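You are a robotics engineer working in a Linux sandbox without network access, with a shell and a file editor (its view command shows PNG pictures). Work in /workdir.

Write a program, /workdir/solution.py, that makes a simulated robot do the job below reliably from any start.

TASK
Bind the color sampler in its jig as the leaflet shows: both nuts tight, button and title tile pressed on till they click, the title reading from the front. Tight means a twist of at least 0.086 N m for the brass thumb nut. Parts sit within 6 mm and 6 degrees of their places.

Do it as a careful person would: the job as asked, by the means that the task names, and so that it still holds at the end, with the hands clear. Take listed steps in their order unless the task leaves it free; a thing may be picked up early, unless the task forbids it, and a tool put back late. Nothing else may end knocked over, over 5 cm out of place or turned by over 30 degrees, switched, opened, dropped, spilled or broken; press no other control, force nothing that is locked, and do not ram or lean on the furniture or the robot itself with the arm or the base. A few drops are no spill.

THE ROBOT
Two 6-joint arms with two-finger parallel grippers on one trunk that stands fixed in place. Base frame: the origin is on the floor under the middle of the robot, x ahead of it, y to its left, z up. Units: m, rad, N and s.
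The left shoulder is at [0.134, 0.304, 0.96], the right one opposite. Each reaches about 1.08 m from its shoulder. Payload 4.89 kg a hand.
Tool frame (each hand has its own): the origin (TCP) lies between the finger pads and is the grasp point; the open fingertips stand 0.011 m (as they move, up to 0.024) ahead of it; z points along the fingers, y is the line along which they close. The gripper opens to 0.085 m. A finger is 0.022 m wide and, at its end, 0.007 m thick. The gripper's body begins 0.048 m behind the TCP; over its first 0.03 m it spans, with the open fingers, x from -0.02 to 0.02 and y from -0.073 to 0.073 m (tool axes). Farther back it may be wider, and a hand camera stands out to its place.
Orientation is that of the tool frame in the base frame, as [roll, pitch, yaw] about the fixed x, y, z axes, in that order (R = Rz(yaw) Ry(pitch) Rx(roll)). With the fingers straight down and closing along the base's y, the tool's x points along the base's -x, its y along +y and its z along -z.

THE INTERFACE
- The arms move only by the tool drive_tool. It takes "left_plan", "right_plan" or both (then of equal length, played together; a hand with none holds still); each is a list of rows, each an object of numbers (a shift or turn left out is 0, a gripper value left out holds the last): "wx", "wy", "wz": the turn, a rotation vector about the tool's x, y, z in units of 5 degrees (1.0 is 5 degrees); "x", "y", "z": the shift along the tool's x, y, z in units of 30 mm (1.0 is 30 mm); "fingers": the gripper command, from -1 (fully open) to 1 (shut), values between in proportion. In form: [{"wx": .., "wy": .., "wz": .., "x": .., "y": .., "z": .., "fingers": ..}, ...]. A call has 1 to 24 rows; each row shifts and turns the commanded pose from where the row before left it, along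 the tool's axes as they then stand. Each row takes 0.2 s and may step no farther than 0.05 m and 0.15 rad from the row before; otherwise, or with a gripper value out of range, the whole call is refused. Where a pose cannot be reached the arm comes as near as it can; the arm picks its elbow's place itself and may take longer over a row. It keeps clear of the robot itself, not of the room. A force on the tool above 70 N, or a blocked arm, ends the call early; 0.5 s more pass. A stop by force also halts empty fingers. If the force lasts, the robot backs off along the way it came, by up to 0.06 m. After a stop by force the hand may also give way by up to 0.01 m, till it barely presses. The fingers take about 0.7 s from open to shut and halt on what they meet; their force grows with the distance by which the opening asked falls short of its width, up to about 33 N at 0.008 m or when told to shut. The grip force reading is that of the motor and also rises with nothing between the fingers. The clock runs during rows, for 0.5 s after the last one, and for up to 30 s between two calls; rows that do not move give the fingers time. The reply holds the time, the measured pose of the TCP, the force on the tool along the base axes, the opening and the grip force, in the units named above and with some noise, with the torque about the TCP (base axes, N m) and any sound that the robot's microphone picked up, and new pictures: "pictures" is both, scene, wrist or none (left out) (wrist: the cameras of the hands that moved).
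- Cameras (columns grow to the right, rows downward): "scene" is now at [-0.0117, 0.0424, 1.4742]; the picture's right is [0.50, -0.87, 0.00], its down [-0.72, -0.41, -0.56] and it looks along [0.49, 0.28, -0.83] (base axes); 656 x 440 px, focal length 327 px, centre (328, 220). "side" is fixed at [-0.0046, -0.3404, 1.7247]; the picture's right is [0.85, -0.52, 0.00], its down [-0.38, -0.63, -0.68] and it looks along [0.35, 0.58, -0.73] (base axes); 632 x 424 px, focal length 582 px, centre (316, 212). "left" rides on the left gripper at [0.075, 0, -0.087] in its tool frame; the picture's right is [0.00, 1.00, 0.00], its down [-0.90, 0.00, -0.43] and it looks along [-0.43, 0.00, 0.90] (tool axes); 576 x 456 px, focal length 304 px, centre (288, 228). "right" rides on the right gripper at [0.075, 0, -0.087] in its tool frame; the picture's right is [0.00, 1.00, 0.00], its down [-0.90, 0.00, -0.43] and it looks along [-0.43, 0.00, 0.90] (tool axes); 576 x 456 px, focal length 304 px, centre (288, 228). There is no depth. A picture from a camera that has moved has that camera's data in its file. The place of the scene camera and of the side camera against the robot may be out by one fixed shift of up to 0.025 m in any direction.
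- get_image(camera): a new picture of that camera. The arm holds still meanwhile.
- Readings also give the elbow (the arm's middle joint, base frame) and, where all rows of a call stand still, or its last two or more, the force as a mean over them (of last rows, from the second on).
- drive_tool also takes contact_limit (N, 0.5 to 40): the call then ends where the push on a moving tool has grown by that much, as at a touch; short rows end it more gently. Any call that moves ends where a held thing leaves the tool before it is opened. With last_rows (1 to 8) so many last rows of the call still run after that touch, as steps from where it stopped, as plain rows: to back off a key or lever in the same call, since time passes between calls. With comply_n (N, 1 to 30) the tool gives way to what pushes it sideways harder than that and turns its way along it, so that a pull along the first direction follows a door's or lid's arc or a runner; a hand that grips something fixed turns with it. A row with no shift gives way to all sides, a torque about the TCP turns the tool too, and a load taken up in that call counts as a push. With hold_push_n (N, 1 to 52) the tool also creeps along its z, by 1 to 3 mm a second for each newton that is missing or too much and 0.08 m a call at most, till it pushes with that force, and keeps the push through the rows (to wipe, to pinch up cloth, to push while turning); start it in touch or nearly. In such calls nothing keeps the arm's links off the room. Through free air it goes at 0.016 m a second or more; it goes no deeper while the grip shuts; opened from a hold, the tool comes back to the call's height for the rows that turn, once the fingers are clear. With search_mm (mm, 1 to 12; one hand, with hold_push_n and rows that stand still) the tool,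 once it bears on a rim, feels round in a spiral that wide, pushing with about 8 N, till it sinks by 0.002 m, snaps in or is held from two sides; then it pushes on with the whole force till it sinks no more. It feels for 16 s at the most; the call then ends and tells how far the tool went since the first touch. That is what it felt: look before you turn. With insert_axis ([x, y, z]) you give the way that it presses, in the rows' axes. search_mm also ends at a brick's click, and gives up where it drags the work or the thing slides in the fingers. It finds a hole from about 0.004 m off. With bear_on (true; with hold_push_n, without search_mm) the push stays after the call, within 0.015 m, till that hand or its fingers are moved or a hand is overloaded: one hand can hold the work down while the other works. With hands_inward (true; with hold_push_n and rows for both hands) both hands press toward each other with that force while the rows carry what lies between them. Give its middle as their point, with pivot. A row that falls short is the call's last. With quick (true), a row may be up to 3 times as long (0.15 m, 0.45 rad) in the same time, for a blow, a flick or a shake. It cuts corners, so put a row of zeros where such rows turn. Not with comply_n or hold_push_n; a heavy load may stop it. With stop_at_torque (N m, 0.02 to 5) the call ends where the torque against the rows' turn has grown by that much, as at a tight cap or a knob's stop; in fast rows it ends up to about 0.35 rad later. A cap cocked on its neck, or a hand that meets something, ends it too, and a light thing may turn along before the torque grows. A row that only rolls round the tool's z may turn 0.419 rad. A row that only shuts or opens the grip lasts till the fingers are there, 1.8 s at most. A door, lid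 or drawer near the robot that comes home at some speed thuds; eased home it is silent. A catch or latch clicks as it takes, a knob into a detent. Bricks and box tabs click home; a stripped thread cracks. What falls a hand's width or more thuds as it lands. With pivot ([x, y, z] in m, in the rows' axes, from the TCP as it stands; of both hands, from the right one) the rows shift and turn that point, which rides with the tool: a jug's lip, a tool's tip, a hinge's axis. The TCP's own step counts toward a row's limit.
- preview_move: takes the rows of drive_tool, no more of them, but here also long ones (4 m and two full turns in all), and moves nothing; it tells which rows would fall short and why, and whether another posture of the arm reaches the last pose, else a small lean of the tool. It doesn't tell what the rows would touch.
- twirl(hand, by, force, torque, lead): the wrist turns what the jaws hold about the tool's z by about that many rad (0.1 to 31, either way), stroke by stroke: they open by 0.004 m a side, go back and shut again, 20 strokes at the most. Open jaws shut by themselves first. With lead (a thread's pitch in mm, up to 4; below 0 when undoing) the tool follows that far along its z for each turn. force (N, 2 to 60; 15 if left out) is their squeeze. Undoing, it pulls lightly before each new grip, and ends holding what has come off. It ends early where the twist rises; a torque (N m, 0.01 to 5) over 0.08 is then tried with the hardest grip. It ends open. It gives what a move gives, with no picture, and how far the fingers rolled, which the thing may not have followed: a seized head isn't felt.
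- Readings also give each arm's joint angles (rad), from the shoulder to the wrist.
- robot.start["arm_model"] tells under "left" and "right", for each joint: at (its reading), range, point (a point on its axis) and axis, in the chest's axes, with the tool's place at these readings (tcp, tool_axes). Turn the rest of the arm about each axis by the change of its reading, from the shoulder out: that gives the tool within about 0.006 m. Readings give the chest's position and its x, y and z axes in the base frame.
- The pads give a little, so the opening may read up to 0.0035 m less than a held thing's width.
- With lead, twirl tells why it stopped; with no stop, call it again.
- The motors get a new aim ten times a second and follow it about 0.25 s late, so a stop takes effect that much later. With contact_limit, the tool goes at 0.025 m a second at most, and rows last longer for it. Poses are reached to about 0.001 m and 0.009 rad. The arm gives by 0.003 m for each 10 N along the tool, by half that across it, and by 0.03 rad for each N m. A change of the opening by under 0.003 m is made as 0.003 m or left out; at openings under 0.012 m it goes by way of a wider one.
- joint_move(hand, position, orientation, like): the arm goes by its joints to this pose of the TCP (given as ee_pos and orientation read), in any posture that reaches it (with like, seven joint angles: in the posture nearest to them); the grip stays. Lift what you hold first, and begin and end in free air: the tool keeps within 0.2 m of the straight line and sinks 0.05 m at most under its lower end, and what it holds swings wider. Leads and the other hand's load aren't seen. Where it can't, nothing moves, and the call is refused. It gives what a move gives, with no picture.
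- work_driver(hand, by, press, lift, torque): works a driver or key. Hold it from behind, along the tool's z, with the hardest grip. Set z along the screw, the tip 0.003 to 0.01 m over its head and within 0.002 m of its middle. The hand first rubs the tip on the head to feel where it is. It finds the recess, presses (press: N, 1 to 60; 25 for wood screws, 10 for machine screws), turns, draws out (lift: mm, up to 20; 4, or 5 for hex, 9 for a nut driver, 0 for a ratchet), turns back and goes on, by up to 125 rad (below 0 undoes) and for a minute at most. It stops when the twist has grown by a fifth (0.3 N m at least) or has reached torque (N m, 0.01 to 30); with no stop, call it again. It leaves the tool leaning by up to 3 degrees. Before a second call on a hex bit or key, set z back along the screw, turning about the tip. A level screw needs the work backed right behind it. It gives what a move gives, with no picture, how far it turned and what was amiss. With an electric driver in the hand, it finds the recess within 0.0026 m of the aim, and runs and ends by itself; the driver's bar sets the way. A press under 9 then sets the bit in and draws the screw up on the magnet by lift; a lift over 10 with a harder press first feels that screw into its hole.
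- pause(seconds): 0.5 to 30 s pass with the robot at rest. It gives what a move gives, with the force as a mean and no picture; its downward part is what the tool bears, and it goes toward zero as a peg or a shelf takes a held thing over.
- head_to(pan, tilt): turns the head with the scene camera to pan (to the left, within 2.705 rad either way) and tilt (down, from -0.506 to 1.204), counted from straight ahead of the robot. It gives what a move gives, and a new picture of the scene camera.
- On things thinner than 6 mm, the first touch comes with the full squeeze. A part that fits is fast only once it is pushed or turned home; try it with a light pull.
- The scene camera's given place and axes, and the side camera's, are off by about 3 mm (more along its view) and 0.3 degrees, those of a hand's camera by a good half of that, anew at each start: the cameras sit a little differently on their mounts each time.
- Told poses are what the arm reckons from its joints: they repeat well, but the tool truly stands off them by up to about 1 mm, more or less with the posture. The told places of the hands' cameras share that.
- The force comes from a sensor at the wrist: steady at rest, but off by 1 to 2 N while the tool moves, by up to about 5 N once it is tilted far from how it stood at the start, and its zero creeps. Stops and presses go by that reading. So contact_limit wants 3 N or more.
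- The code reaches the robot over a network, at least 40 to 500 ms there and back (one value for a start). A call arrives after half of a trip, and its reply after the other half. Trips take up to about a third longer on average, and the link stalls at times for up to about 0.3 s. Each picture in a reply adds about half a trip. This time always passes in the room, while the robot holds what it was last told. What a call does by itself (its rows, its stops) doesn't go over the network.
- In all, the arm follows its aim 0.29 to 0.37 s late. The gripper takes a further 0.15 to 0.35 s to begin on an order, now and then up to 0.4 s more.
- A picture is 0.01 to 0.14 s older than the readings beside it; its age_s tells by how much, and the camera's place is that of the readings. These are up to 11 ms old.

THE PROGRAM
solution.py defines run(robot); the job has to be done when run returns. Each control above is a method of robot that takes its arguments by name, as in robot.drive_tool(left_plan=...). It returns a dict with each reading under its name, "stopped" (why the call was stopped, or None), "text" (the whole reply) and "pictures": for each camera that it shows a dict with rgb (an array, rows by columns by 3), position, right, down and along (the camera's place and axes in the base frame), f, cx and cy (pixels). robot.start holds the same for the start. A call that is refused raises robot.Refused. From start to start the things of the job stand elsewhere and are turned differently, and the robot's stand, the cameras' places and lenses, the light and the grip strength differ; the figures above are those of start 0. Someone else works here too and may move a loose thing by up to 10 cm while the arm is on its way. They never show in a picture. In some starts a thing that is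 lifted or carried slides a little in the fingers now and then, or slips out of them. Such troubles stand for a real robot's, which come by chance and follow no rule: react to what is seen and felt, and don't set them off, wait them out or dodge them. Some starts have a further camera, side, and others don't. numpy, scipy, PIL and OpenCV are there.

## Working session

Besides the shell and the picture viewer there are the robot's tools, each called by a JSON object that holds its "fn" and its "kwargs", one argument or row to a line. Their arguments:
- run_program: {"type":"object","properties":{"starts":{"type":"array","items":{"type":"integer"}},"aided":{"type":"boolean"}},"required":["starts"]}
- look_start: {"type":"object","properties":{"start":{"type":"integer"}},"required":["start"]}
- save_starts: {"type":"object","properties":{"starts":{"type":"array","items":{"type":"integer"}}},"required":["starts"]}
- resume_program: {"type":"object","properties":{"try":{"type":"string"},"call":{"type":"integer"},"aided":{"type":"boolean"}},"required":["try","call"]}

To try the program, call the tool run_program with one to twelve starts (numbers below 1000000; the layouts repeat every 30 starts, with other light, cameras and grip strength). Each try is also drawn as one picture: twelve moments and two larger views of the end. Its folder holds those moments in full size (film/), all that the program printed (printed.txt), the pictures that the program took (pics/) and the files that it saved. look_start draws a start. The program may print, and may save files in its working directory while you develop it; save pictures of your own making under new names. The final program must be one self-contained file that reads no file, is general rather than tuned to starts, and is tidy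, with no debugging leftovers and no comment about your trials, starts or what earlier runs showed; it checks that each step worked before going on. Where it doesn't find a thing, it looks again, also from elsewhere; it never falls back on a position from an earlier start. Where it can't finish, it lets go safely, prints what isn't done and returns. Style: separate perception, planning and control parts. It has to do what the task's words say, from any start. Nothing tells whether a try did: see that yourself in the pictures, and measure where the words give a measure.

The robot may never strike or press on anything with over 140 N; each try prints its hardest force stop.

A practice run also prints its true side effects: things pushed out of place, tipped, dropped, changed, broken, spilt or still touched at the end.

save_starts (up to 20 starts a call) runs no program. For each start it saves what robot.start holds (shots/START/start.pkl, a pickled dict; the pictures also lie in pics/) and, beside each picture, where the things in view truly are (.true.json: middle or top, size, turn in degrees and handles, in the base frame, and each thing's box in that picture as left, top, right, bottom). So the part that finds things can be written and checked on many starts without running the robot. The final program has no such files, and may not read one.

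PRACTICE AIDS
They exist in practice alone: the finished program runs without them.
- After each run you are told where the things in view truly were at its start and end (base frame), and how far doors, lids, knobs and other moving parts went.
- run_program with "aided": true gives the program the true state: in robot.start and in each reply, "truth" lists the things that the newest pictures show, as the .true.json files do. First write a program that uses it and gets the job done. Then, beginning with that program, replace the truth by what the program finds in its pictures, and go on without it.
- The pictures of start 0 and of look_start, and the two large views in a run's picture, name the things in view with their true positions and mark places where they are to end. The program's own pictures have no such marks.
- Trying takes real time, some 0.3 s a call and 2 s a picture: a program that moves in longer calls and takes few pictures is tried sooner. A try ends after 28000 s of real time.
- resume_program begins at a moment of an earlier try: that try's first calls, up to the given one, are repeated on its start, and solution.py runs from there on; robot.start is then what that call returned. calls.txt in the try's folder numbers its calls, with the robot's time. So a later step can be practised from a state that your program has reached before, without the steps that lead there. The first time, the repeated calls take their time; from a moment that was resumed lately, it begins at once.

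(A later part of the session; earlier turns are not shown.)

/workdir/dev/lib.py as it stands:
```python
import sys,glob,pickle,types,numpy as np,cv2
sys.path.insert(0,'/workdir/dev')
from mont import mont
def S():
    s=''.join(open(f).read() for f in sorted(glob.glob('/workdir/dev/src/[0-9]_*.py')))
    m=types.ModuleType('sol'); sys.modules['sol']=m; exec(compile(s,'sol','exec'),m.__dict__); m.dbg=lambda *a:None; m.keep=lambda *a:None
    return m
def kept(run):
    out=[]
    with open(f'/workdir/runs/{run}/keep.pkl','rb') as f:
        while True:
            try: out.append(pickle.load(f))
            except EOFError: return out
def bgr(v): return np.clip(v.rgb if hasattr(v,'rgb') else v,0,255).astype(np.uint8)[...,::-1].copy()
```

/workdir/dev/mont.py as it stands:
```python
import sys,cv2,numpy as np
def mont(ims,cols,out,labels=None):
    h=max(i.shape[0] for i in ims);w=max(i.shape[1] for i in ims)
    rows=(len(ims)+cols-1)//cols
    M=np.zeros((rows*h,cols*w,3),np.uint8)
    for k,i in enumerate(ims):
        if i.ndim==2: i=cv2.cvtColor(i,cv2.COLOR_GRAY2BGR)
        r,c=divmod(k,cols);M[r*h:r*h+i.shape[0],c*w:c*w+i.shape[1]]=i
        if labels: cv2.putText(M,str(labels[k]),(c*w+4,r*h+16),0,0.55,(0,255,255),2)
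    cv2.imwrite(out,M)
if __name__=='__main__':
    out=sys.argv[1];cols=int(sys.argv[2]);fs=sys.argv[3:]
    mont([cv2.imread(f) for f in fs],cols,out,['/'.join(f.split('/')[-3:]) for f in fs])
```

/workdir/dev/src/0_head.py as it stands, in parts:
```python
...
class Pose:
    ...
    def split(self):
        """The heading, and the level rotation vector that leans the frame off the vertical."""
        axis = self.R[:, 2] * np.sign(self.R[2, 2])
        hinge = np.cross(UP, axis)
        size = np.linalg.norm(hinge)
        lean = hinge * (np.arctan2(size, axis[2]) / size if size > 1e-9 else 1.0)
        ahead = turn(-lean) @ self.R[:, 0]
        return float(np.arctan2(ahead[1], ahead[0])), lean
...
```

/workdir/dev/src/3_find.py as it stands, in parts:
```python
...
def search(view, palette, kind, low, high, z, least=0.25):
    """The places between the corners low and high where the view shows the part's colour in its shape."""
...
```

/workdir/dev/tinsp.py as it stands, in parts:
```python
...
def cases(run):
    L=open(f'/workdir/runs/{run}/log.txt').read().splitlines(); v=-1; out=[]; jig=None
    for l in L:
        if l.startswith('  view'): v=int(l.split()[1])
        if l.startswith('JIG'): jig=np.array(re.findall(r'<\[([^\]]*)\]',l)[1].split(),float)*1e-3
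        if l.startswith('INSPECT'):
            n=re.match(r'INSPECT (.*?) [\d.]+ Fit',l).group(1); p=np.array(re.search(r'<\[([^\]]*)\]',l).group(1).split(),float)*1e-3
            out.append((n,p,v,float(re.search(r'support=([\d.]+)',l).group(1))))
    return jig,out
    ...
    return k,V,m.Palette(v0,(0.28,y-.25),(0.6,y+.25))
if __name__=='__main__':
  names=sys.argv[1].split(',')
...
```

{"fn": "run_program", "kwargs": {
  "starts": [119,120,121,125,126,115],
  "aided": true
}}

```text
start 119: the program ran to its end; ended at 1520 s after 735 calls; force stops 0; side effects: none; picture: runs/024_start119/film.png
truly, at the start (base frame, m): blue painted leaf middle [0.447, 0.583, 0.757], turned -89.0 degrees; cream spacer strip middle [0.36, 0.425, 0.755], turned -90.0 degrees; green painted leaf middle [0.338, 0.039, 0.757], turned -85.0 degrees; cream spacer strip middle [0.356, 0.365, 0.755], turned -88.0 degrees; yellow painted leaf middle [0.346, 0.619, 0.757], turned -105.0 degrees; cream spacer strip middle [0.368, 0.322, 0.755], turned -90.0 degrees; orange painted leaf middle [0.439, 0.02, 0.757], turned -99.0 degrees; cream spacer strip middle [0.362, 0.267, 0.755], turned -89.0 degrees; red painted leaf middle [0.543, 0.608, 0.757], turned -87.0 degrees; cream spacer strip middle [0.36, 0.205, 0.755], turned -90.0 degrees; black front cover middle [0.545, 0.03, 0.758], turned -90.0 degrees; brass thumb nut middle [0.556, 0.403, 0.745], turned 61.0 degrees; brass thumb nut middle [0.539, 0.497, 0.745], turned -99.0 degrees; title tile middle [0.457, 0.153, 0.744], turned -93.0 degrees; teal button middle [0.517, 0.18, 0.745], turned -62.0 degrees; black sample album middle [0.535, -0.373, 1.088], turned -90.0 degrees
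truly, at the end (base frame, m): blue painted leaf middle [0.489, 0.315, 0.756], turned -91.0 degrees; cream spacer strip middle [0.49, 0.383, 0.772], turned -89.0 degrees; green painted leaf middle [0.491, 0.315, 0.762], turned -89.0 degrees; cream spacer strip middle [0.491, 0.383, 0.769], turned -89.0 degrees; yellow painted leaf middle [0.492, 0.315, 0.768], turned -89.0 degrees; cream spacer strip middle [0.491, 0.383, 0.757], turned -89.0 degrees; orange painted leaf middle [0.488, 0.315, 0.775], turned -91.0 degrees; cream spacer strip middle [0.49, 0.383, 0.763], turned -89.0 degrees; red painted leaf middle [0.543, 0.608, 0.757], turned -87.0 degrees; cream spacer strip middle [0.408, 0.315, 0.741], turned -86.0 degrees; black front cover middle [0.545, 0.03, 0.758], turned -90.0 degrees; brass thumb nut middle [0.556, 0.403, 0.745], turned 61.0 degrees; brass thumb nut middle [0.539, 0.497, 0.745], turned -99.0 degrees; title tile middle [0.457, 0.153, 0.744], turned -93.0 degrees; teal button middle [0.517, 0.18, 0.745], turned -62.0 degrees; black sample album middle [0.535, -0.373, 1.088], turned -90.0 degrees
Trying to stack the blue leaf: the blue leaf slipped out of the fingers.
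Trying to stack the spacer: the spacer slipped out of the fingers.
Trying to stack the spacer: the fingers missed the spacer.
Trying to stack the spacer: the fingers missed the spacer.
Trying to stack the green leaf: the green leaf slipped out of the fingers.
Trying to stack the spacer: the spacer slipped out of the fingers.
Trying to stack the yellow leaf: the yellow leaf slipped out of the fingers.
Trying to stack the spacer: the spacer slipped out of the fingers.
Trying to stack the spacer: the spacer is not down on the stack.
Trying to stack the orange leaf: the orange leaf slipped out of the fingers.
Trying to stack the orange leaf: the orange leaf is not down on the stack.
Trying to stack the spacer: the spacer slipped out of the fingers.
Trying to stack the spacer: the fingers missed the spacer.
Trying to stack the spacer: the arm fell short (stopped in row 20 (left hand): the force on the tool changed by as much as was asked; the commanded pose now lies on the row's line, as far along as the tool got).
Trying to stack the spacer: the arm fell short (stopped in row 20 (left hand): the force on the tool changed by as much as was asked; the commanded pose now lies on the row's line, as far along as the tool got).
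Trying to stack the spacer: the fingers missed the spacer.
Trying to stack the spacer: the fingers missed the spacer.
Not done: stack the spacer; stack the red leaf; stack the spacer; stack the front cover; screw on the first nut; screw on the second nut; make sure of the first nut; press on the button; press on the title tile

start 120: the program ran to its end; ended at 608 s after 283 calls; force stops 0; side effects: none; picture: runs/024_start120/film.png
truly, at the start (base frame, m): blue painted leaf middle [0.458, 0.635, 0.757], turned -84.0 degrees; cream spacer strip middle [0.36, 0.475, 0.755], turned -90.0 degrees; green painted leaf middle [0.367, 0.099, 0.757], turned -98.0 degrees; cream spacer strip middle [0.365, 0.428, 0.755], turned -96.0 degrees; yellow painted leaf middle [0.342, 0.669, 0.757], turned -95.0 degrees; cream spacer strip middle [0.359, 0.38, 0.755], turned -101.0 degrees; orange painted leaf middle [0.46, 0.072, 0.757], turned -89.0 degrees; cream spacer strip middle [0.355, 0.328, 0.755], turned -90.0 degrees; red painted leaf middle [0.546, 0.636, 0.757], turned -87.0 degrees; cream spacer strip middle [0.36, 0.244, 0.755], turned -95.0 degrees; black front cover middle [0.545, 0.08, 0.758], turned -90.0 degrees; brass thumb nut middle [0.551, 0.414, 0.745], turned -12.0 degrees; brass thumb nut middle [0.468, 0.484, 0.745], turned -88.0 degrees; title tile middle [0.444, 0.224, 0.744], turned -106.0 degrees; teal button middle [0.563, 0.269, 0.745], turned -103.0 degrees; black sample album middle [0.535, -0.323, 1.088], turned -90.0 degrees
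truly, at the end (base frame, m): blue painted leaf middle [0.489, 0.366, 0.756], turned -90.0 degrees; cream spacer strip middle [0.36, 0.475, 0.755], turned -90.0 degrees; green painted leaf middle [0.419, 0.232, 0.748], turned -83.0 degrees; cream spacer strip middle [0.365, 0.428, 0.755], turned -96.0 degrees; yellow painted leaf middle [0.342, 0.669, 0.757], turned -95.0 degrees; cream spacer strip middle [0.391, 0.393, 0.75], turned -96.0 degrees; orange painted leaf middle [0.46, 0.072, 0.757], turned -89.0 degrees; cream spacer strip middle [0.489, 0.434, 0.757], turned -90.0 degrees; red painted leaf middle [0.546, 0.636, 0.757], turned -87.0 degrees; cream spacer strip middle [0.368, 0.244, 0.763], turned -90.0 degrees; black front cover middle [0.545, 0.08, 0.758], turned -90.0 degrees; brass thumb nut middle [0.551, 0.414, 0.745], turned -12.0 degrees; brass thumb nut middle [0.468, 0.484, 0.745], turned -88.0 degrees; title tile middle [0.454, 0.228, 0.744], turned -89.0 degrees; teal button middle [0.563, 0.269, 0.745], turned -103.0 degrees; black sample album middle [0.535, -0.323, 1.088], turned -90.0 degrees
Trying to stack the blue leaf: the blue leaf slipped out of the fingers.
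Trying to stack the spacer: the spacer slipped out of the fingers.
Trying to stack the green leaf: the green leaf slipped out of the fingers.
Trying to stack the green leaf: the fingers missed the green leaf.
Trying to stack the green leaf: the green leaf is no longer where it was.
Trying to stack the green leaf: the fingers missed the green leaf.
Trying to stack the green leaf: the fingers missed the green leaf.
Trying to stack the green leaf: the fingers missed the green leaf.
Not done: stack the green leaf; stack the spacer; stack the yellow leaf; stack the spacer; stack the orange leaf; stack the spacer; stack the red leaf; stack the spacer; stack the front cover; screw on the first nut; screw on the second nut; make sure of the first nut; press on the button; press on the title tile

start 121: the program ran to its end; ended at 1194 s after 625 calls; force stops 0; side effects: none; picture: runs/024_start121/film.png
truly, at the start (base frame, m): blue painted leaf middle [0.458, 0.6, 0.757], turned -93.0 degrees; cream spacer strip middle [0.361, 0.438, 0.755], turned -86.0 degrees; green painted leaf middle [0.351, 0.039, 0.757], turned -94.0 degrees; cream spacer strip middle [0.361, 0.36, 0.755], turned -91.0 degrees; yellow painted leaf middle [0.356, 0.593, 0.757], turned -94.0 degrees; cream spacer strip middle [0.359, 0.316, 0.755], turned -88.0 degrees; orange painted leaf middle [0.451, 0.033, 0.757], turned -96.0 degrees; cream spacer strip middle [0.358, 0.26, 0.755], turned -94.0 degrees; red painted leaf middle [0.545, 0.6, 0.757], turned -90.0 degrees; cream spacer strip middle [0.357, 0.194, 0.755], turned -89.0 degrees; black front cover middle [0.545, 0.03, 0.758], turned -90.0 degrees; brass thumb nut middle [0.505, 0.433, 0.745], turned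 -86.0 degrees; brass thumb nut middle [0.422, 0.415, 0.745], turned -63.0 degrees; title tile middle [0.43, 0.156, 0.744], turned -84.0 degrees; teal button middle [0.424, 0.229, 0.745], turned -123.0 degrees; green sample album middle [0.539, -0.329, 1.122], turned -90.0 degrees
truly, at the end (base frame, m): blue painted leaf middle [0.491, 0.315, 0.756], turned -90.0 degrees; cream spacer strip middle [0.491, 0.383, 0.769], turned -90.0 degrees; green painted leaf middle [0.489, 0.315, 0.762], turned -91.0 degrees; cream spacer strip middle [0.49, 0.383, 0.757], turned -90.0 degrees; yellow painted leaf middle [0.491, 0.315, 0.768], turned -90.0 degrees; cream spacer strip middle [0.447, 0.357, 0.763], turned -94.0 degrees; orange painted leaf middle [0.492, 0.315, 0.774], turned -89.0 degrees; cream spacer strip middle [0.491, 0.383, 0.763], turned -91.0 degrees; red painted leaf middle [0.545, 0.6, 0.757], turned -90.0 degrees; cream spacer strip middle [0.428, 0.303, 0.748], turned -86.0 degrees; black front cover middle [0.545, 0.03, 0.758], turned -90.0 degrees; brass thumb nut middle [0.505, 0.433, 0.745], turned -86.0 degrees; brass thumb nut middle [0.422, 0.415, 0.745], turned -63.0 degrees; title tile middle [0.43, 0.156, 0.744], turned -84.0 degrees; teal button middle [0.424, 0.229, 0.745], turned -123.0 degrees; green sample album middle [0.539, -0.329, 1.122], turned -90.0 degrees
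Trying to stack the blue leaf: the blue leaf slipped out of the fingers.
Trying to stack the spacer: the spacer slipped out of the fingers.
Trying to stack the green leaf: the green leaf slipped out of the fingers.
Trying to stack the spacer: the spacer slipped out of the fingers.
Trying to stack the spacer: the spacer could not be laid flat.
Trying to stack the yellow leaf: the yellow leaf slipped out of the fingers.
Trying to stack the yellow leaf: the fingertips met nothing.
Trying to stack the spacer: the fingers missed the spacer.
Trying to stack the spacer: the fingers missed the spacer.
Trying to stack the spacer: the fingers missed the spacer.
Trying to stack the orange leaf: the orange leaf slipped out of the fingers.
Trying to stack the spacer: the spacer slipped out of the fingers.
Trying to stack the spacer: the arm fell short (stopped in row 16 (left hand): the force on the tool changed by as much as was asked; the commanded pose now lies on the row's line, as far along as the tool got).
Trying to stack the spacer: the fingers missed the spacer.
Trying to stack the spacer: the fingers missed the spacer.
Trying to stack the spacer: the fingers missed the spacer.
Trying to stack the spacer: the fingers missed the spacer.
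Not done: stack the spacer; stack the red leaf; stack the spacer; stack the front cover; screw on the first nut; screw on the second nut; make sure of the first nut; press on the button; press on the title tile

start 125: the program ran to its end; ended at 2053 s after 1069 calls; force stops 0; side effects: none; picture: runs/024_start125/film.png
truly, at the start (base frame, m): blue painted leaf middle [0.429, 0.615, 0.757], turned -88.0 degrees; cream spacer strip middle [0.36, 0.425, 0.755], turned -90.0 degrees; green painted leaf middle [0.346, 0.029, 0.757], turned -91.0 degrees; cream spacer strip middle [0.356, 0.368, 0.755], turned -93.0 degrees; yellow painted leaf middle [0.322, 0.577, 0.756], turned -88.0 degrees; cream spacer strip middle [0.356, 0.312, 0.755], turned -93.0 degrees; orange painted leaf middle [0.438, 0.011, 0.757], turned -97.0 degrees; cream spacer strip middle [0.36, 0.257, 0.755], turned -100.0 degrees; red painted leaf middle [0.545, 0.6, 0.757], turned -90.0 degrees; cream spacer strip middle [0.357, 0.197, 0.755], turned -86.0 degrees; black front cover middle [0.545, 0.03, 0.758], turned -90.0 degrees; brass thumb nut middle [0.41, 0.472, 0.745], turned -108.0 degrees; brass thumb nut middle [0.482, 0.46, 0.745], turned -121.0 degrees; title tile middle [0.43, 0.14, 0.744], turned -55.0 degrees; teal button middle [0.563, 0.277, 0.745], turned -100.0 degrees; black sample album middle [0.527, -0.253, 1.083], turned -90.0 degrees
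truly, at the end (base frame, m): blue painted leaf middle [0.489, 0.315, 0.756], turned -91.0 degrees; cream spacer strip middle [0.49, 0.382, 0.769], turned -90.0 degrees; green painted leaf middle [0.49, 0.314, 0.762], turned -90.0 degrees; cream spacer strip middle [0.49, 0.382, 0.763], turned -90.0 degrees; yellow painted leaf middle [0.49, 0.314, 0.768], turned -90.0 degrees; cream spacer strip middle [0.491, 0.383, 0.757], turned 89.0 degrees; orange painted leaf middle [0.49, 0.314, 0.774], turned -90.0 degrees; cream spacer strip middle [0.447, 0.354, 0.763], turned -94.0 degrees; red painted leaf middle [0.491, 0.315, 0.78], turned -90.0 degrees; cream spacer strip middle [0.49, 0.383, 0.775], turned -89.0 degrees; black front cover middle [0.545, 0.03, 0.758], turned -90.0 degrees; brass thumb nut middle [0.41, 0.472, 0.745], turned -108.0 degrees; brass thumb nut middle [0.483, 0.46, 0.745], turned -121.0 degrees; title tile middle [0.43, 0.14, 0.744], turned -56.0 degrees; teal button middle [0.563, 0.277, 0.745], turned -100.0 degrees; black sample album middle [0.527, -0.253, 1.083], turned -90.0 degrees
Trying to stack the blue leaf: the blue leaf slipped out of the fingers.
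Trying to stack the spacer: the spacer slipped out of the fingers.
Trying to stack the green leaf: the green leaf slipped out of the fingers.
Trying to stack the spacer: the spacer slipped out of the fingers.
Trying to stack the spacer: the spacer could not be laid flat.
Trying to stack the spacer: the spacer could not be laid flat.
Trying to stack the spacer: the spacer could not be laid flat.
Trying to stack the yellow leaf: the yellow leaf slipped out of the fingers.
Trying to stack the spacer: the fingers missed the spacer.
Trying to stack the orange leaf: the orange leaf slipped out of the fingers.
Trying to stack the orange leaf: the orange leaf is not down on the stack.
Trying to stack the orange leaf: the orange leaf is not down on the stack.
Trying to stack the orange leaf: the orange leaf is not down on the stack.
Trying to stack the orange leaf: the orange leaf is not down on the stack.
Trying to stack the spacer: the spacer slipped out of the fingers.
Trying to stack the spacer: the spacer is not down on the stack.
Trying to stack the red leaf: the red leaf slipped out of the fingers.
Trying to stack the spacer: the arm fell short (stopped in row 14 (left hand): the force on the tool changed by as much as was asked; the commanded pose now lies on the row's line, as far along as the tool got).
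Trying to stack the spacer: no spacer was found.
Trying to stack the spacer: no spacer was found.
Trying to stack the spacer: the fingertips met nothing.
Trying to stack the spacer: the arm fell short (stopped in row 14 (left hand): the force on the tool changed by as much as was asked; the commanded pose now lies on the row's line, as far along as the tool got).
Trying to stack the spacer: the arm fell short (stopped in row 14 (left hand): the force on the tool changed by as much as was asked; the commanded pose now lies on the row's line, as far along as the tool got).
Not done: stack the spacer; stack the front cover; screw on the first nut; screw on the second nut; make sure of the first nut; press on the button; press on the title tile

start 126: the program ran to its end; ended at 987 s after 501 calls; force stops 0; side effects: none; picture: runs/024_start126/film.png
truly, at the start (base frame, m): blue painted leaf middle [0.465, 0.586, 0.757], turned -88.0 degrees; cream spacer strip middle [0.36, 0.425, 0.755], turned -90.0 degrees; green painted leaf middle [0.323, 0.043, 0.757], turned -91.0 degrees; cream spacer strip middle [0.356, 0.364, 0.755], turned -96.0 degrees; yellow painted leaf middle [0.362, 0.606, 0.757], turned -86.0 degrees; cream spacer strip middle [0.36, 0.315, 0.755], turned -90.0 degrees; orange painted leaf middle [0.45, 0.019, 0.757], turned -87.0 degrees; cream spacer strip middle [0.359, 0.247, 0.755], turned -86.0 degrees; red painted leaf middle [0.545, 0.6, 0.757], turned -90.0 degrees; cream spacer strip middle [0.363, 0.205, 0.755], turned -90.0 degrees; black front cover middle [0.545, 0.03, 0.758], turned -90.0 degrees; brass thumb nut middle [0.564, 0.366, 0.745], turned -57.0 degrees; brass thumb nut middle [0.491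, 0.455, 0.745], turned -115.0 degrees; title tile middle [0.451, 0.156, 0.744], turned 133.0 degrees; teal button middle [0.522, 0.187, 0.745], turned -72.0 degrees; black sample album middle [0.535, -0.373, 1.088], turned -90.0 degrees
truly, at the end (base frame, m): blue painted leaf middle [0.491, 0.314, 0.756], turned -90.0 degrees; cream spacer strip middle [0.359, 0.425, 0.755], turned -89.0 degrees; green painted leaf middle [0.491, 0.314, 0.762], turned -90.0 degrees; cream spacer strip middle [0.378, 0.374, 0.754], turned -91.0 degrees; yellow painted leaf middle [0.442, 0.433, 0.752], turned -105.0 degrees; cream spacer strip middle [0.491, 0.382, 0.757], turned 90.0 degrees; orange painted leaf middle [0.45, 0.019, 0.757], turned -87.0 degrees; cream spacer strip middle [0.491, 0.382, 0.763], turned -90.0 degrees; red painted leaf middle [0.545, 0.6, 0.757], turned -90.0 degrees; cream spacer strip middle [0.363, 0.205, 0.755], turned -90.0 degrees; black front cover middle [0.545, 0.03, 0.758], turned -90.0 degrees; brass thumb nut middle [0.564, 0.366, 0.745], turned -57.0 degrees; brass thumb nut middle [0.492, 0.455, 0.745], turned -115.0 degrees; title tile middle [0.451, 0.156, 0.744], turned 133.0 degrees; teal button middle [0.522, 0.187, 0.745], turned -72.0 degrees; black sample album middle [0.535, -0.373, 1.088], turned -90.0 degrees
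Trying to stack the blue leaf: the blue leaf slipped out of the fingers.
Trying to stack the spacer: the spacer slipped out of the fingers.
Trying to stack the green leaf: the green leaf slipped out of the fingers.
Trying to stack the spacer: the spacer slipped out of the fingers.
Trying to stack the spacer: the spacer could not be laid flat.
Trying to stack the yellow leaf: the yellow leaf slipped out of the fingers.
Trying to stack the yellow leaf: the arm fell short (stopped in row 5 (left hand): the force on the tool changed by as much as was asked; the commanded pose now lies on the row's line, as far along as the tool got).
Trying to stack the yellow leaf: the arm fell short (stopped in row 5 (left hand): the force on the tool changed by as much as was asked; the commanded pose now lies on the row's line, as far along as the tool got).
Trying to stack the yellow leaf: the arm fell short (stopped in row 5 (left hand): the force on the tool changed by as much as was asked; the commanded pose now lies on the row's line, as far along as the tool got).
Trying to stack the yellow leaf: the arm fell short (stopped in row 6 (left hand): the force on the tool changed by as much as was asked; the commanded pose now lies on the row's line, as far along as the tool got).
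Trying to stack the yellow leaf: the arm fell short (stopped in row 6 (left hand): the force on the tool changed by as much as was asked; the commanded pose now lies on the row's line, as far along as the tool got).
Not done: stack the yellow leaf; stack the spacer; stack the orange leaf; stack the spacer; stack the red leaf; stack the spacer; stack the front cover; screw on the first nut; screw on the second nut; make sure of the first nut; press on the button; press on the title tile

start 115: the program ran to its end; ended at 590 s after 267 calls; force stops 0; side effects: none; picture: runs/024_start115/film.png
truly, at the start (base frame, m): blue painted leaf middle [0.448, 0.533, 0.757], turned -92.0 degrees; cream spacer strip middle [0.36, 0.375, 0.755], turned -90.0 degrees; green painted leaf middle [0.355, -0.001, 0.757], turned -97.0 degrees; cream spacer strip middle [0.364, 0.324, 0.755], turned -93.0 degrees; yellow painted leaf middle [0.362, 0.549, 0.757], turned -96.0 degrees; cream spacer strip middle [0.358, 0.269, 0.755], turned -85.0 degrees; orange painted leaf middle [0.44, -0.016, 0.757], turned -91.0 degrees; cream spacer strip middle [0.364, 0.224, 0.755], turned -92.0 degrees; red painted leaf middle [0.545, 0.55, 0.757], turned -90.0 degrees; cream spacer strip middle [0.362, 0.141, 0.755], turned -83.0 degrees; black front cover middle [0.545, -0.02, 0.758], turned -90.0 degrees; brass thumb nut middle [0.459, 0.386, 0.745], turned -125.0 degrees; brass thumb nut middle [0.516, 0.383, 0.745], turned -128.0 degrees; title tile middle [0.443, 0.11, 0.744], turned -70.0 degrees; teal button middle [0.531, 0.142, 0.745], turned -53.0 degrees; black sample album middle [0.535, -0.423, 1.088], turned -90.0 degrees
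truly, at the end (base frame, m): blue painted leaf middle [0.491, 0.354, 0.778], turned -93.0 degrees; cream spacer strip middle [0.36, 0.375, 0.755], turned -90.0 degrees; green painted leaf middle [0.355, -0.001, 0.757], turned -97.0 degrees; cream spacer strip middle [0.364, 0.323, 0.755], turned -94.0 degrees; yellow painted leaf middle [0.362, 0.549, 0.757], turned -96.0 degrees; cream spacer strip middle [0.34, 0.269, 0.753], turned -90.0 degrees; orange painted leaf middle [0.44, -0.016, 0.757], turned -91.0 degrees; cream spacer strip middle [0.419, 0.278, 0.747], turned -90.0 degrees; red painted leaf middle [0.545, 0.55, 0.757], turned -90.0 degrees; cream spacer strip middle [0.362, 0.141, 0.755], turned -83.0 degrees; black front cover middle [0.545, -0.02, 0.758], turned -90.0 degrees; brass thumb nut middle [0.459, 0.386, 0.745], turned -125.0 degrees; brass thumb nut middle [0.516, 0.383, 0.745], turned -128.0 degrees; title tile middle [0.443, 0.11, 0.744], turned -70.0 degrees; teal button middle [0.531, 0.142, 0.745], turned -53.0 degrees; black sample album middle [0.535, -0.423, 1.088], turned -90.0 degrees
Trying to stack the blue leaf: the blue leaf slipped out of the fingers.
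Trying to stack the spacer: the spacer slipped out of the fingers.
Trying to stack the spacer: the fingers missed the spacer.
Trying to stack the spacer: the spacer did not go over the posts.
Trying to stack the spacer: the fingers missed the spacer.
Trying to stack the spacer: the fingers missed the spacer.
Trying to stack the spacer: the fingers missed the spacer.
Not done: stack the spacer; stack the green leaf; stack the spacer; stack the yellow leaf; stack the spacer; stack the orange leaf; stack the spacer; stack the red leaf; stack the spacer; stack the front cover; screw on the first nut; screw on the second nut; make sure of the first nut; press on the button; press on the title tile
```

```bash
cd /workdir && cat > dev/brief.py <<'EOF'
import sys,re
# brief.py RUN first_regex [n lines]: a short trace of a run
L=open(f'/workdir/runs/{sys.argv[1]}/log.txt').read().splitlines(); v=-1; out=[]
for l in L:
    if l.startswith('  view'): v=int(l.split()[1])
    if l.startswith(('=====','INSPECT','SEEN','SETBACK','DROPPED','HELD','GAP','FLOOR','GRIP','RESCUE')):
        l=re.sub(r'Fit\(pose=|, count=\d+\)|>','',l); l=re.sub(r'(\d\.\d\d)\d+',r'\1',l); l=re.sub(r'\s+',' ',l).replace('support=','s').replace('stopped in row','row')
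        if l.startswith('HELD'): l=l.split('<')[0]+l.split('<')[1]
        out.append((l[:115]+(f' v{v}' if l.startswith(('INSP','SEEN')) else '')))
if __name__=='__main__':
    a,b=int(sys.argv[2]),int(sys.argv[3]); step=-1
    for l in out:
        if l.startswith('=====') and l.endswith(' 0'): step+=1
        if a<=step<=b and (len(sys.argv)<5 or re.search(sys.argv[4],l)): print(l)
EOF
python3 dev/brief.py 024_start119 6 7 | head -40; echo; python3 dev/brief.py 024_start115 2 2 '====|INSP|SETB|SEEN'; echo; python3 dev/brief.py 024_start125 7 7 '====|SETB|SEEN|FLOOR'
```

```text
===== stack the spacer 0
INSPECT spacer 0.95 <[356.53 365.02 756.37] h91.70 lean[ 1.38 -0.59], s0.98 True v112
HELD [-0.43 0.35 13.69] h0.29 lean[ 0.03 -0.29] 
DROPPED spacer <[490.47 382.71 836.73] h89.94 lean[ 0.29 -0.03]
SETBACK stack the spacer the spacer slipped out of the fingers t 804.1
===== stack the spacer 1
SEEN spacer <[491.56 382.62 775.77] h90.59 lean[-0.07 -0.74], s0.46 False off [1.07 0.26 6.04] v115
INSPECT spacer 0.94 <[360.69 424.68 756.43] h90.02 lean[ 1.03 -0.19], s0.97 True v120
HELD [-0.45 -0.09 13.87] h0.11 lean[ 0.09 -0.29] 
GAP -1.45
GAP 0.04
GAP -0.30
FLOOR 5.39
SEEN spacer <[490.71 382.94 772.95] h89.89 lean[-0.16 -0.19], s0.93 True off [0.22 0.59 3.22] v126
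SEEN spacer <[490.92 382.78 772.97] h89.86 lean[-0.16 -0.1 ], s0.95 True off [0.43 0.42 3.24] v128
SETBACK stack the spacer the spacer is not down on the stack t 913.2
===== stack the spacer 2
SEEN spacer <[490.96 382.63 772.89] h90.01 lean[-0.36 -0.38], s0.94 True off [0.47 0.27 3.16] v130
SEEN spacer <[491.1 382.82 773.25] h89.97 lean[-0.12 -0.02], s0.93 True off [0.62 0.46 3.52] v132
===== stack the orange leaf 0
INSPECT orange leaf 0.95 <[439.53 19.37 756.06] h80.61 lean[-0.09 -0.39], s0.98 True v138
HELD [-0.03 0.5 14.05] h0.28 lean[-0.03 -0.29] 
DROPPED orange leaf <[469.13 191.59 836.73] h86.05 lean[0.17 0.02]
SETBACK stack the orange leaf the orange leaf slipped out of the fingers t 992.7
===== stack the orange leaf 1
SEEN orange leaf <[490.32 314.64 772.65] h90.16 lean[-1.18 -6.71], s0.59 False off [-0.09 0.28 -0.07] v141
INSPECT orange leaf 0.87 <[466.36 165.51 757.43] h87.06 lean[10.82 -0.36], s0.97 True v146
HELD [ 0.59 -0.94 13.31] h0.25 lean[0.05 0.06] 
GAP -1.96
GAP -1.26
FLOOR 2.07
SEEN orange leaf <[490.38 313.84 774.47] h90.03 lean[ 0.98 -0.62], s0.72 True off [-0.02 -0.51 1.73] v151
SEEN orange leaf <[491.17 314.26 774.57] h90.07 lean[ 1.07 -0.22], s0.81 True off [ 0.75 -0.09 1.84] v153
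SETBACK stack the orange leaf the orange leaf is not down on the stack t 1105.4
===== stack the orange leaf 2
SEEN orange leaf <[491.07 314.34 774.59] h90.09 lean[ 1.04 -0.17], s0.85 True off [ 0.65 -0.01 1.86] v155
SEEN orange leaf <[491.13 314.19 774.34] h90.10 lean[ 0.86 -0.08], s0.84 True off [ 0.72 -0.16 1.61] v157

===== stack the spacer 0
INSPECT spacer 0.94 <[364.44 224.4 756.34] h88.15 lean[ 1.77 -0.45], s0.99 True v19
SETBACK stack the spacer the spacer slipped out of the fingers t 144.9
===== stack the spacer 1
SEEN spacer <[489.98 333.21 757.36] h89.79 lean[ 0.1 -0.2], s0.46 False off [-0.41 0.07 -0.54] v22
INSPECT spacer 0.89 <[426.88 278.85 748.62] h90.09 lean[ 1.79 -13.13], s0.97 True v27
SETBACK stack the spacer the fingers missed the spacer t 202.8
===== stack the spacer 2
SEEN spacer <[490.31 332.66 756.47] h90.48 lean[-0.04 0.3 ], s0.46 False off [-0.08 -0.47 -1.43] v30
INSPECT spacer 0.94 <[364.1 323.82 756.62] h86.65 lean[ 0.72 -0.45], s1.0 True v36
SETBACK stack the spacer the spacer did not go over the posts t 385.7
===== stack the spacer 3
SEEN spacer <[490.32 333.21 756.05] h90.30 lean[-0.38 -0.16], s0.49 False off [-0.07 0.07 -1.85] v57
INSPECT spacer 0.77 <[414.98 277.91 746.87] h91.12 lean[ 1.46 -9.59], s1.0 True v62
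SETBACK stack the spacer the fingers missed the spacer t 460.0
===== stack the spacer 4
SEEN spacer <[490.33 332.43 755.84] h90.02 lean[-0.08 0.12], s0.54 False off [-0.06 -0.69 -2.06] v65
INSPECT spacer 0.89 <[414.77 277.88 747.2 ] h91.15 lean[ 0.44 -10.3 ], s0.98 True v71
SETBACK stack the spacer the fingers missed the spacer t 520.5
===== stack the spacer 5
SEEN spacer <[490.32 332.61 756.52] h89.97 lean[-0.17 0.06], s0.44 False off [-0.07 -0.52 -1.38] v74
INSPECT spacer 0.88 <[416.17 277.6 747.19] h91.02 lean[ 0.49 -9.96], s1.0 True v79
SETBACK stack the spacer the fingers missed the spacer t 582.8

===== stack the orange leaf 0
SETBACK stack the orange leaf the orange leaf slipped out of the fingers t 1050.8
===== stack the orange leaf 1
SEEN orange leaf <[488.2 315.74 784.87] h90.18 lean[ 5.47 -0.42], s0.58 True off [-1.13 0.75 12.08] v156
SEEN orange leaf <[488.33 315.4 785.76] h90.41 lean[ 6.12 -0.62], s0.61 True off [-1.00 0.41 12.97] v158
SETBACK stack the orange leaf the orange leaf is not down on the stack t 1084.0
===== stack the orange leaf 2
SEEN orange leaf <[488.33 315.4 785.47] h90.35 lean[ 5.98 -0.58], s0.61 True off [-1.00 0.41 12.68] v160
SEEN orange leaf <[488.53 315.01 785.49] h90.44 lean[ 6.14 -0.57], s0.64 True off [-0.80 0.02 12.70] v162
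SETBACK stack the orange leaf the orange leaf is not down on the stack t 1114.8
===== stack the orange leaf 3
SEEN orange leaf <[488.53 314.98 785.29] h90.48 lean[ 6.05 -0.9 ], s0.60 True off [-0.80 -0.01 12.51] v164
SEEN orange leaf <[488.57 314.84 785.13] h90.52 lean[ 6.03 -0.74], s0.63 True off [-0.76 -0.15 12.35 ] v166
SETBACK stack the orange leaf the orange leaf is not down on the stack t 1145.4
===== stack the orange leaf 4
SEEN orange leaf <[488.47 315.04 785.21] h90.41 lean[ 5.96 -0.79], s0.63 True off [-0.86 0.04 12.42] v168
SEEN orange leaf <[489.3 314.74 782.38] h90.43 lean[ 4.18 -0.65], s0.52 False off [-0.03 -0.24 9.59 ] v170
SETBACK stack the orange leaf the orange leaf is not down on the stack t 1175.8
===== stack the orange leaf 5
SEEN orange leaf <[488.96 314.69 783.77] h90.68 lean[ 5.42 -1.23], s0.49 False off [-0.37 -0.29 10.98] v172
FLOOR 1.04
SEEN orange leaf <[489.83 315.16 772.99] h90.19 lean[-0.01 -0.44], s0.88 True off [0.48 0.16 0.20] v182
```

```bash
cd /workdir && python3 - <<'EOF'
import sys; sys.path.insert(0,'/workdir/dev')
from lib import *
import re
S()
def lastinsp(run):
    v=-1;o=[]
    for l in open(f'runs/{run}/log.txt'):
        if l.startswith('  view'): v=int(l.split()[1])
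        if l.startswith('INSPECT'): o.append(v)
    return o
sel={'024_start119':[115],'024_start115':[36,57],'024_start125':[156]}
for r in ('024_start119','024_start120','024_start121','024_start125','024_start126'): sel.setdefault(r,[]).append(lastinsp(r)[-1]-(r[-3:] in('120','126')))
ims=[];labs=[]
for r,vs in sel.items():
    k=[o for t,o in kept(r) if t=='view']
    for v in vs: ims.append(cv2.resize((255*(bgr(k[v][0]['rgb'])/255.)**.7).astype(np.uint8)[:400,40:540],None,fx=.9,fy=.9)); labs.append(f'{r[-3:]}:{v}')
    del k
mont(ims,3,'dev/o.png',labs)
EOF
```

```text
(no output)
```

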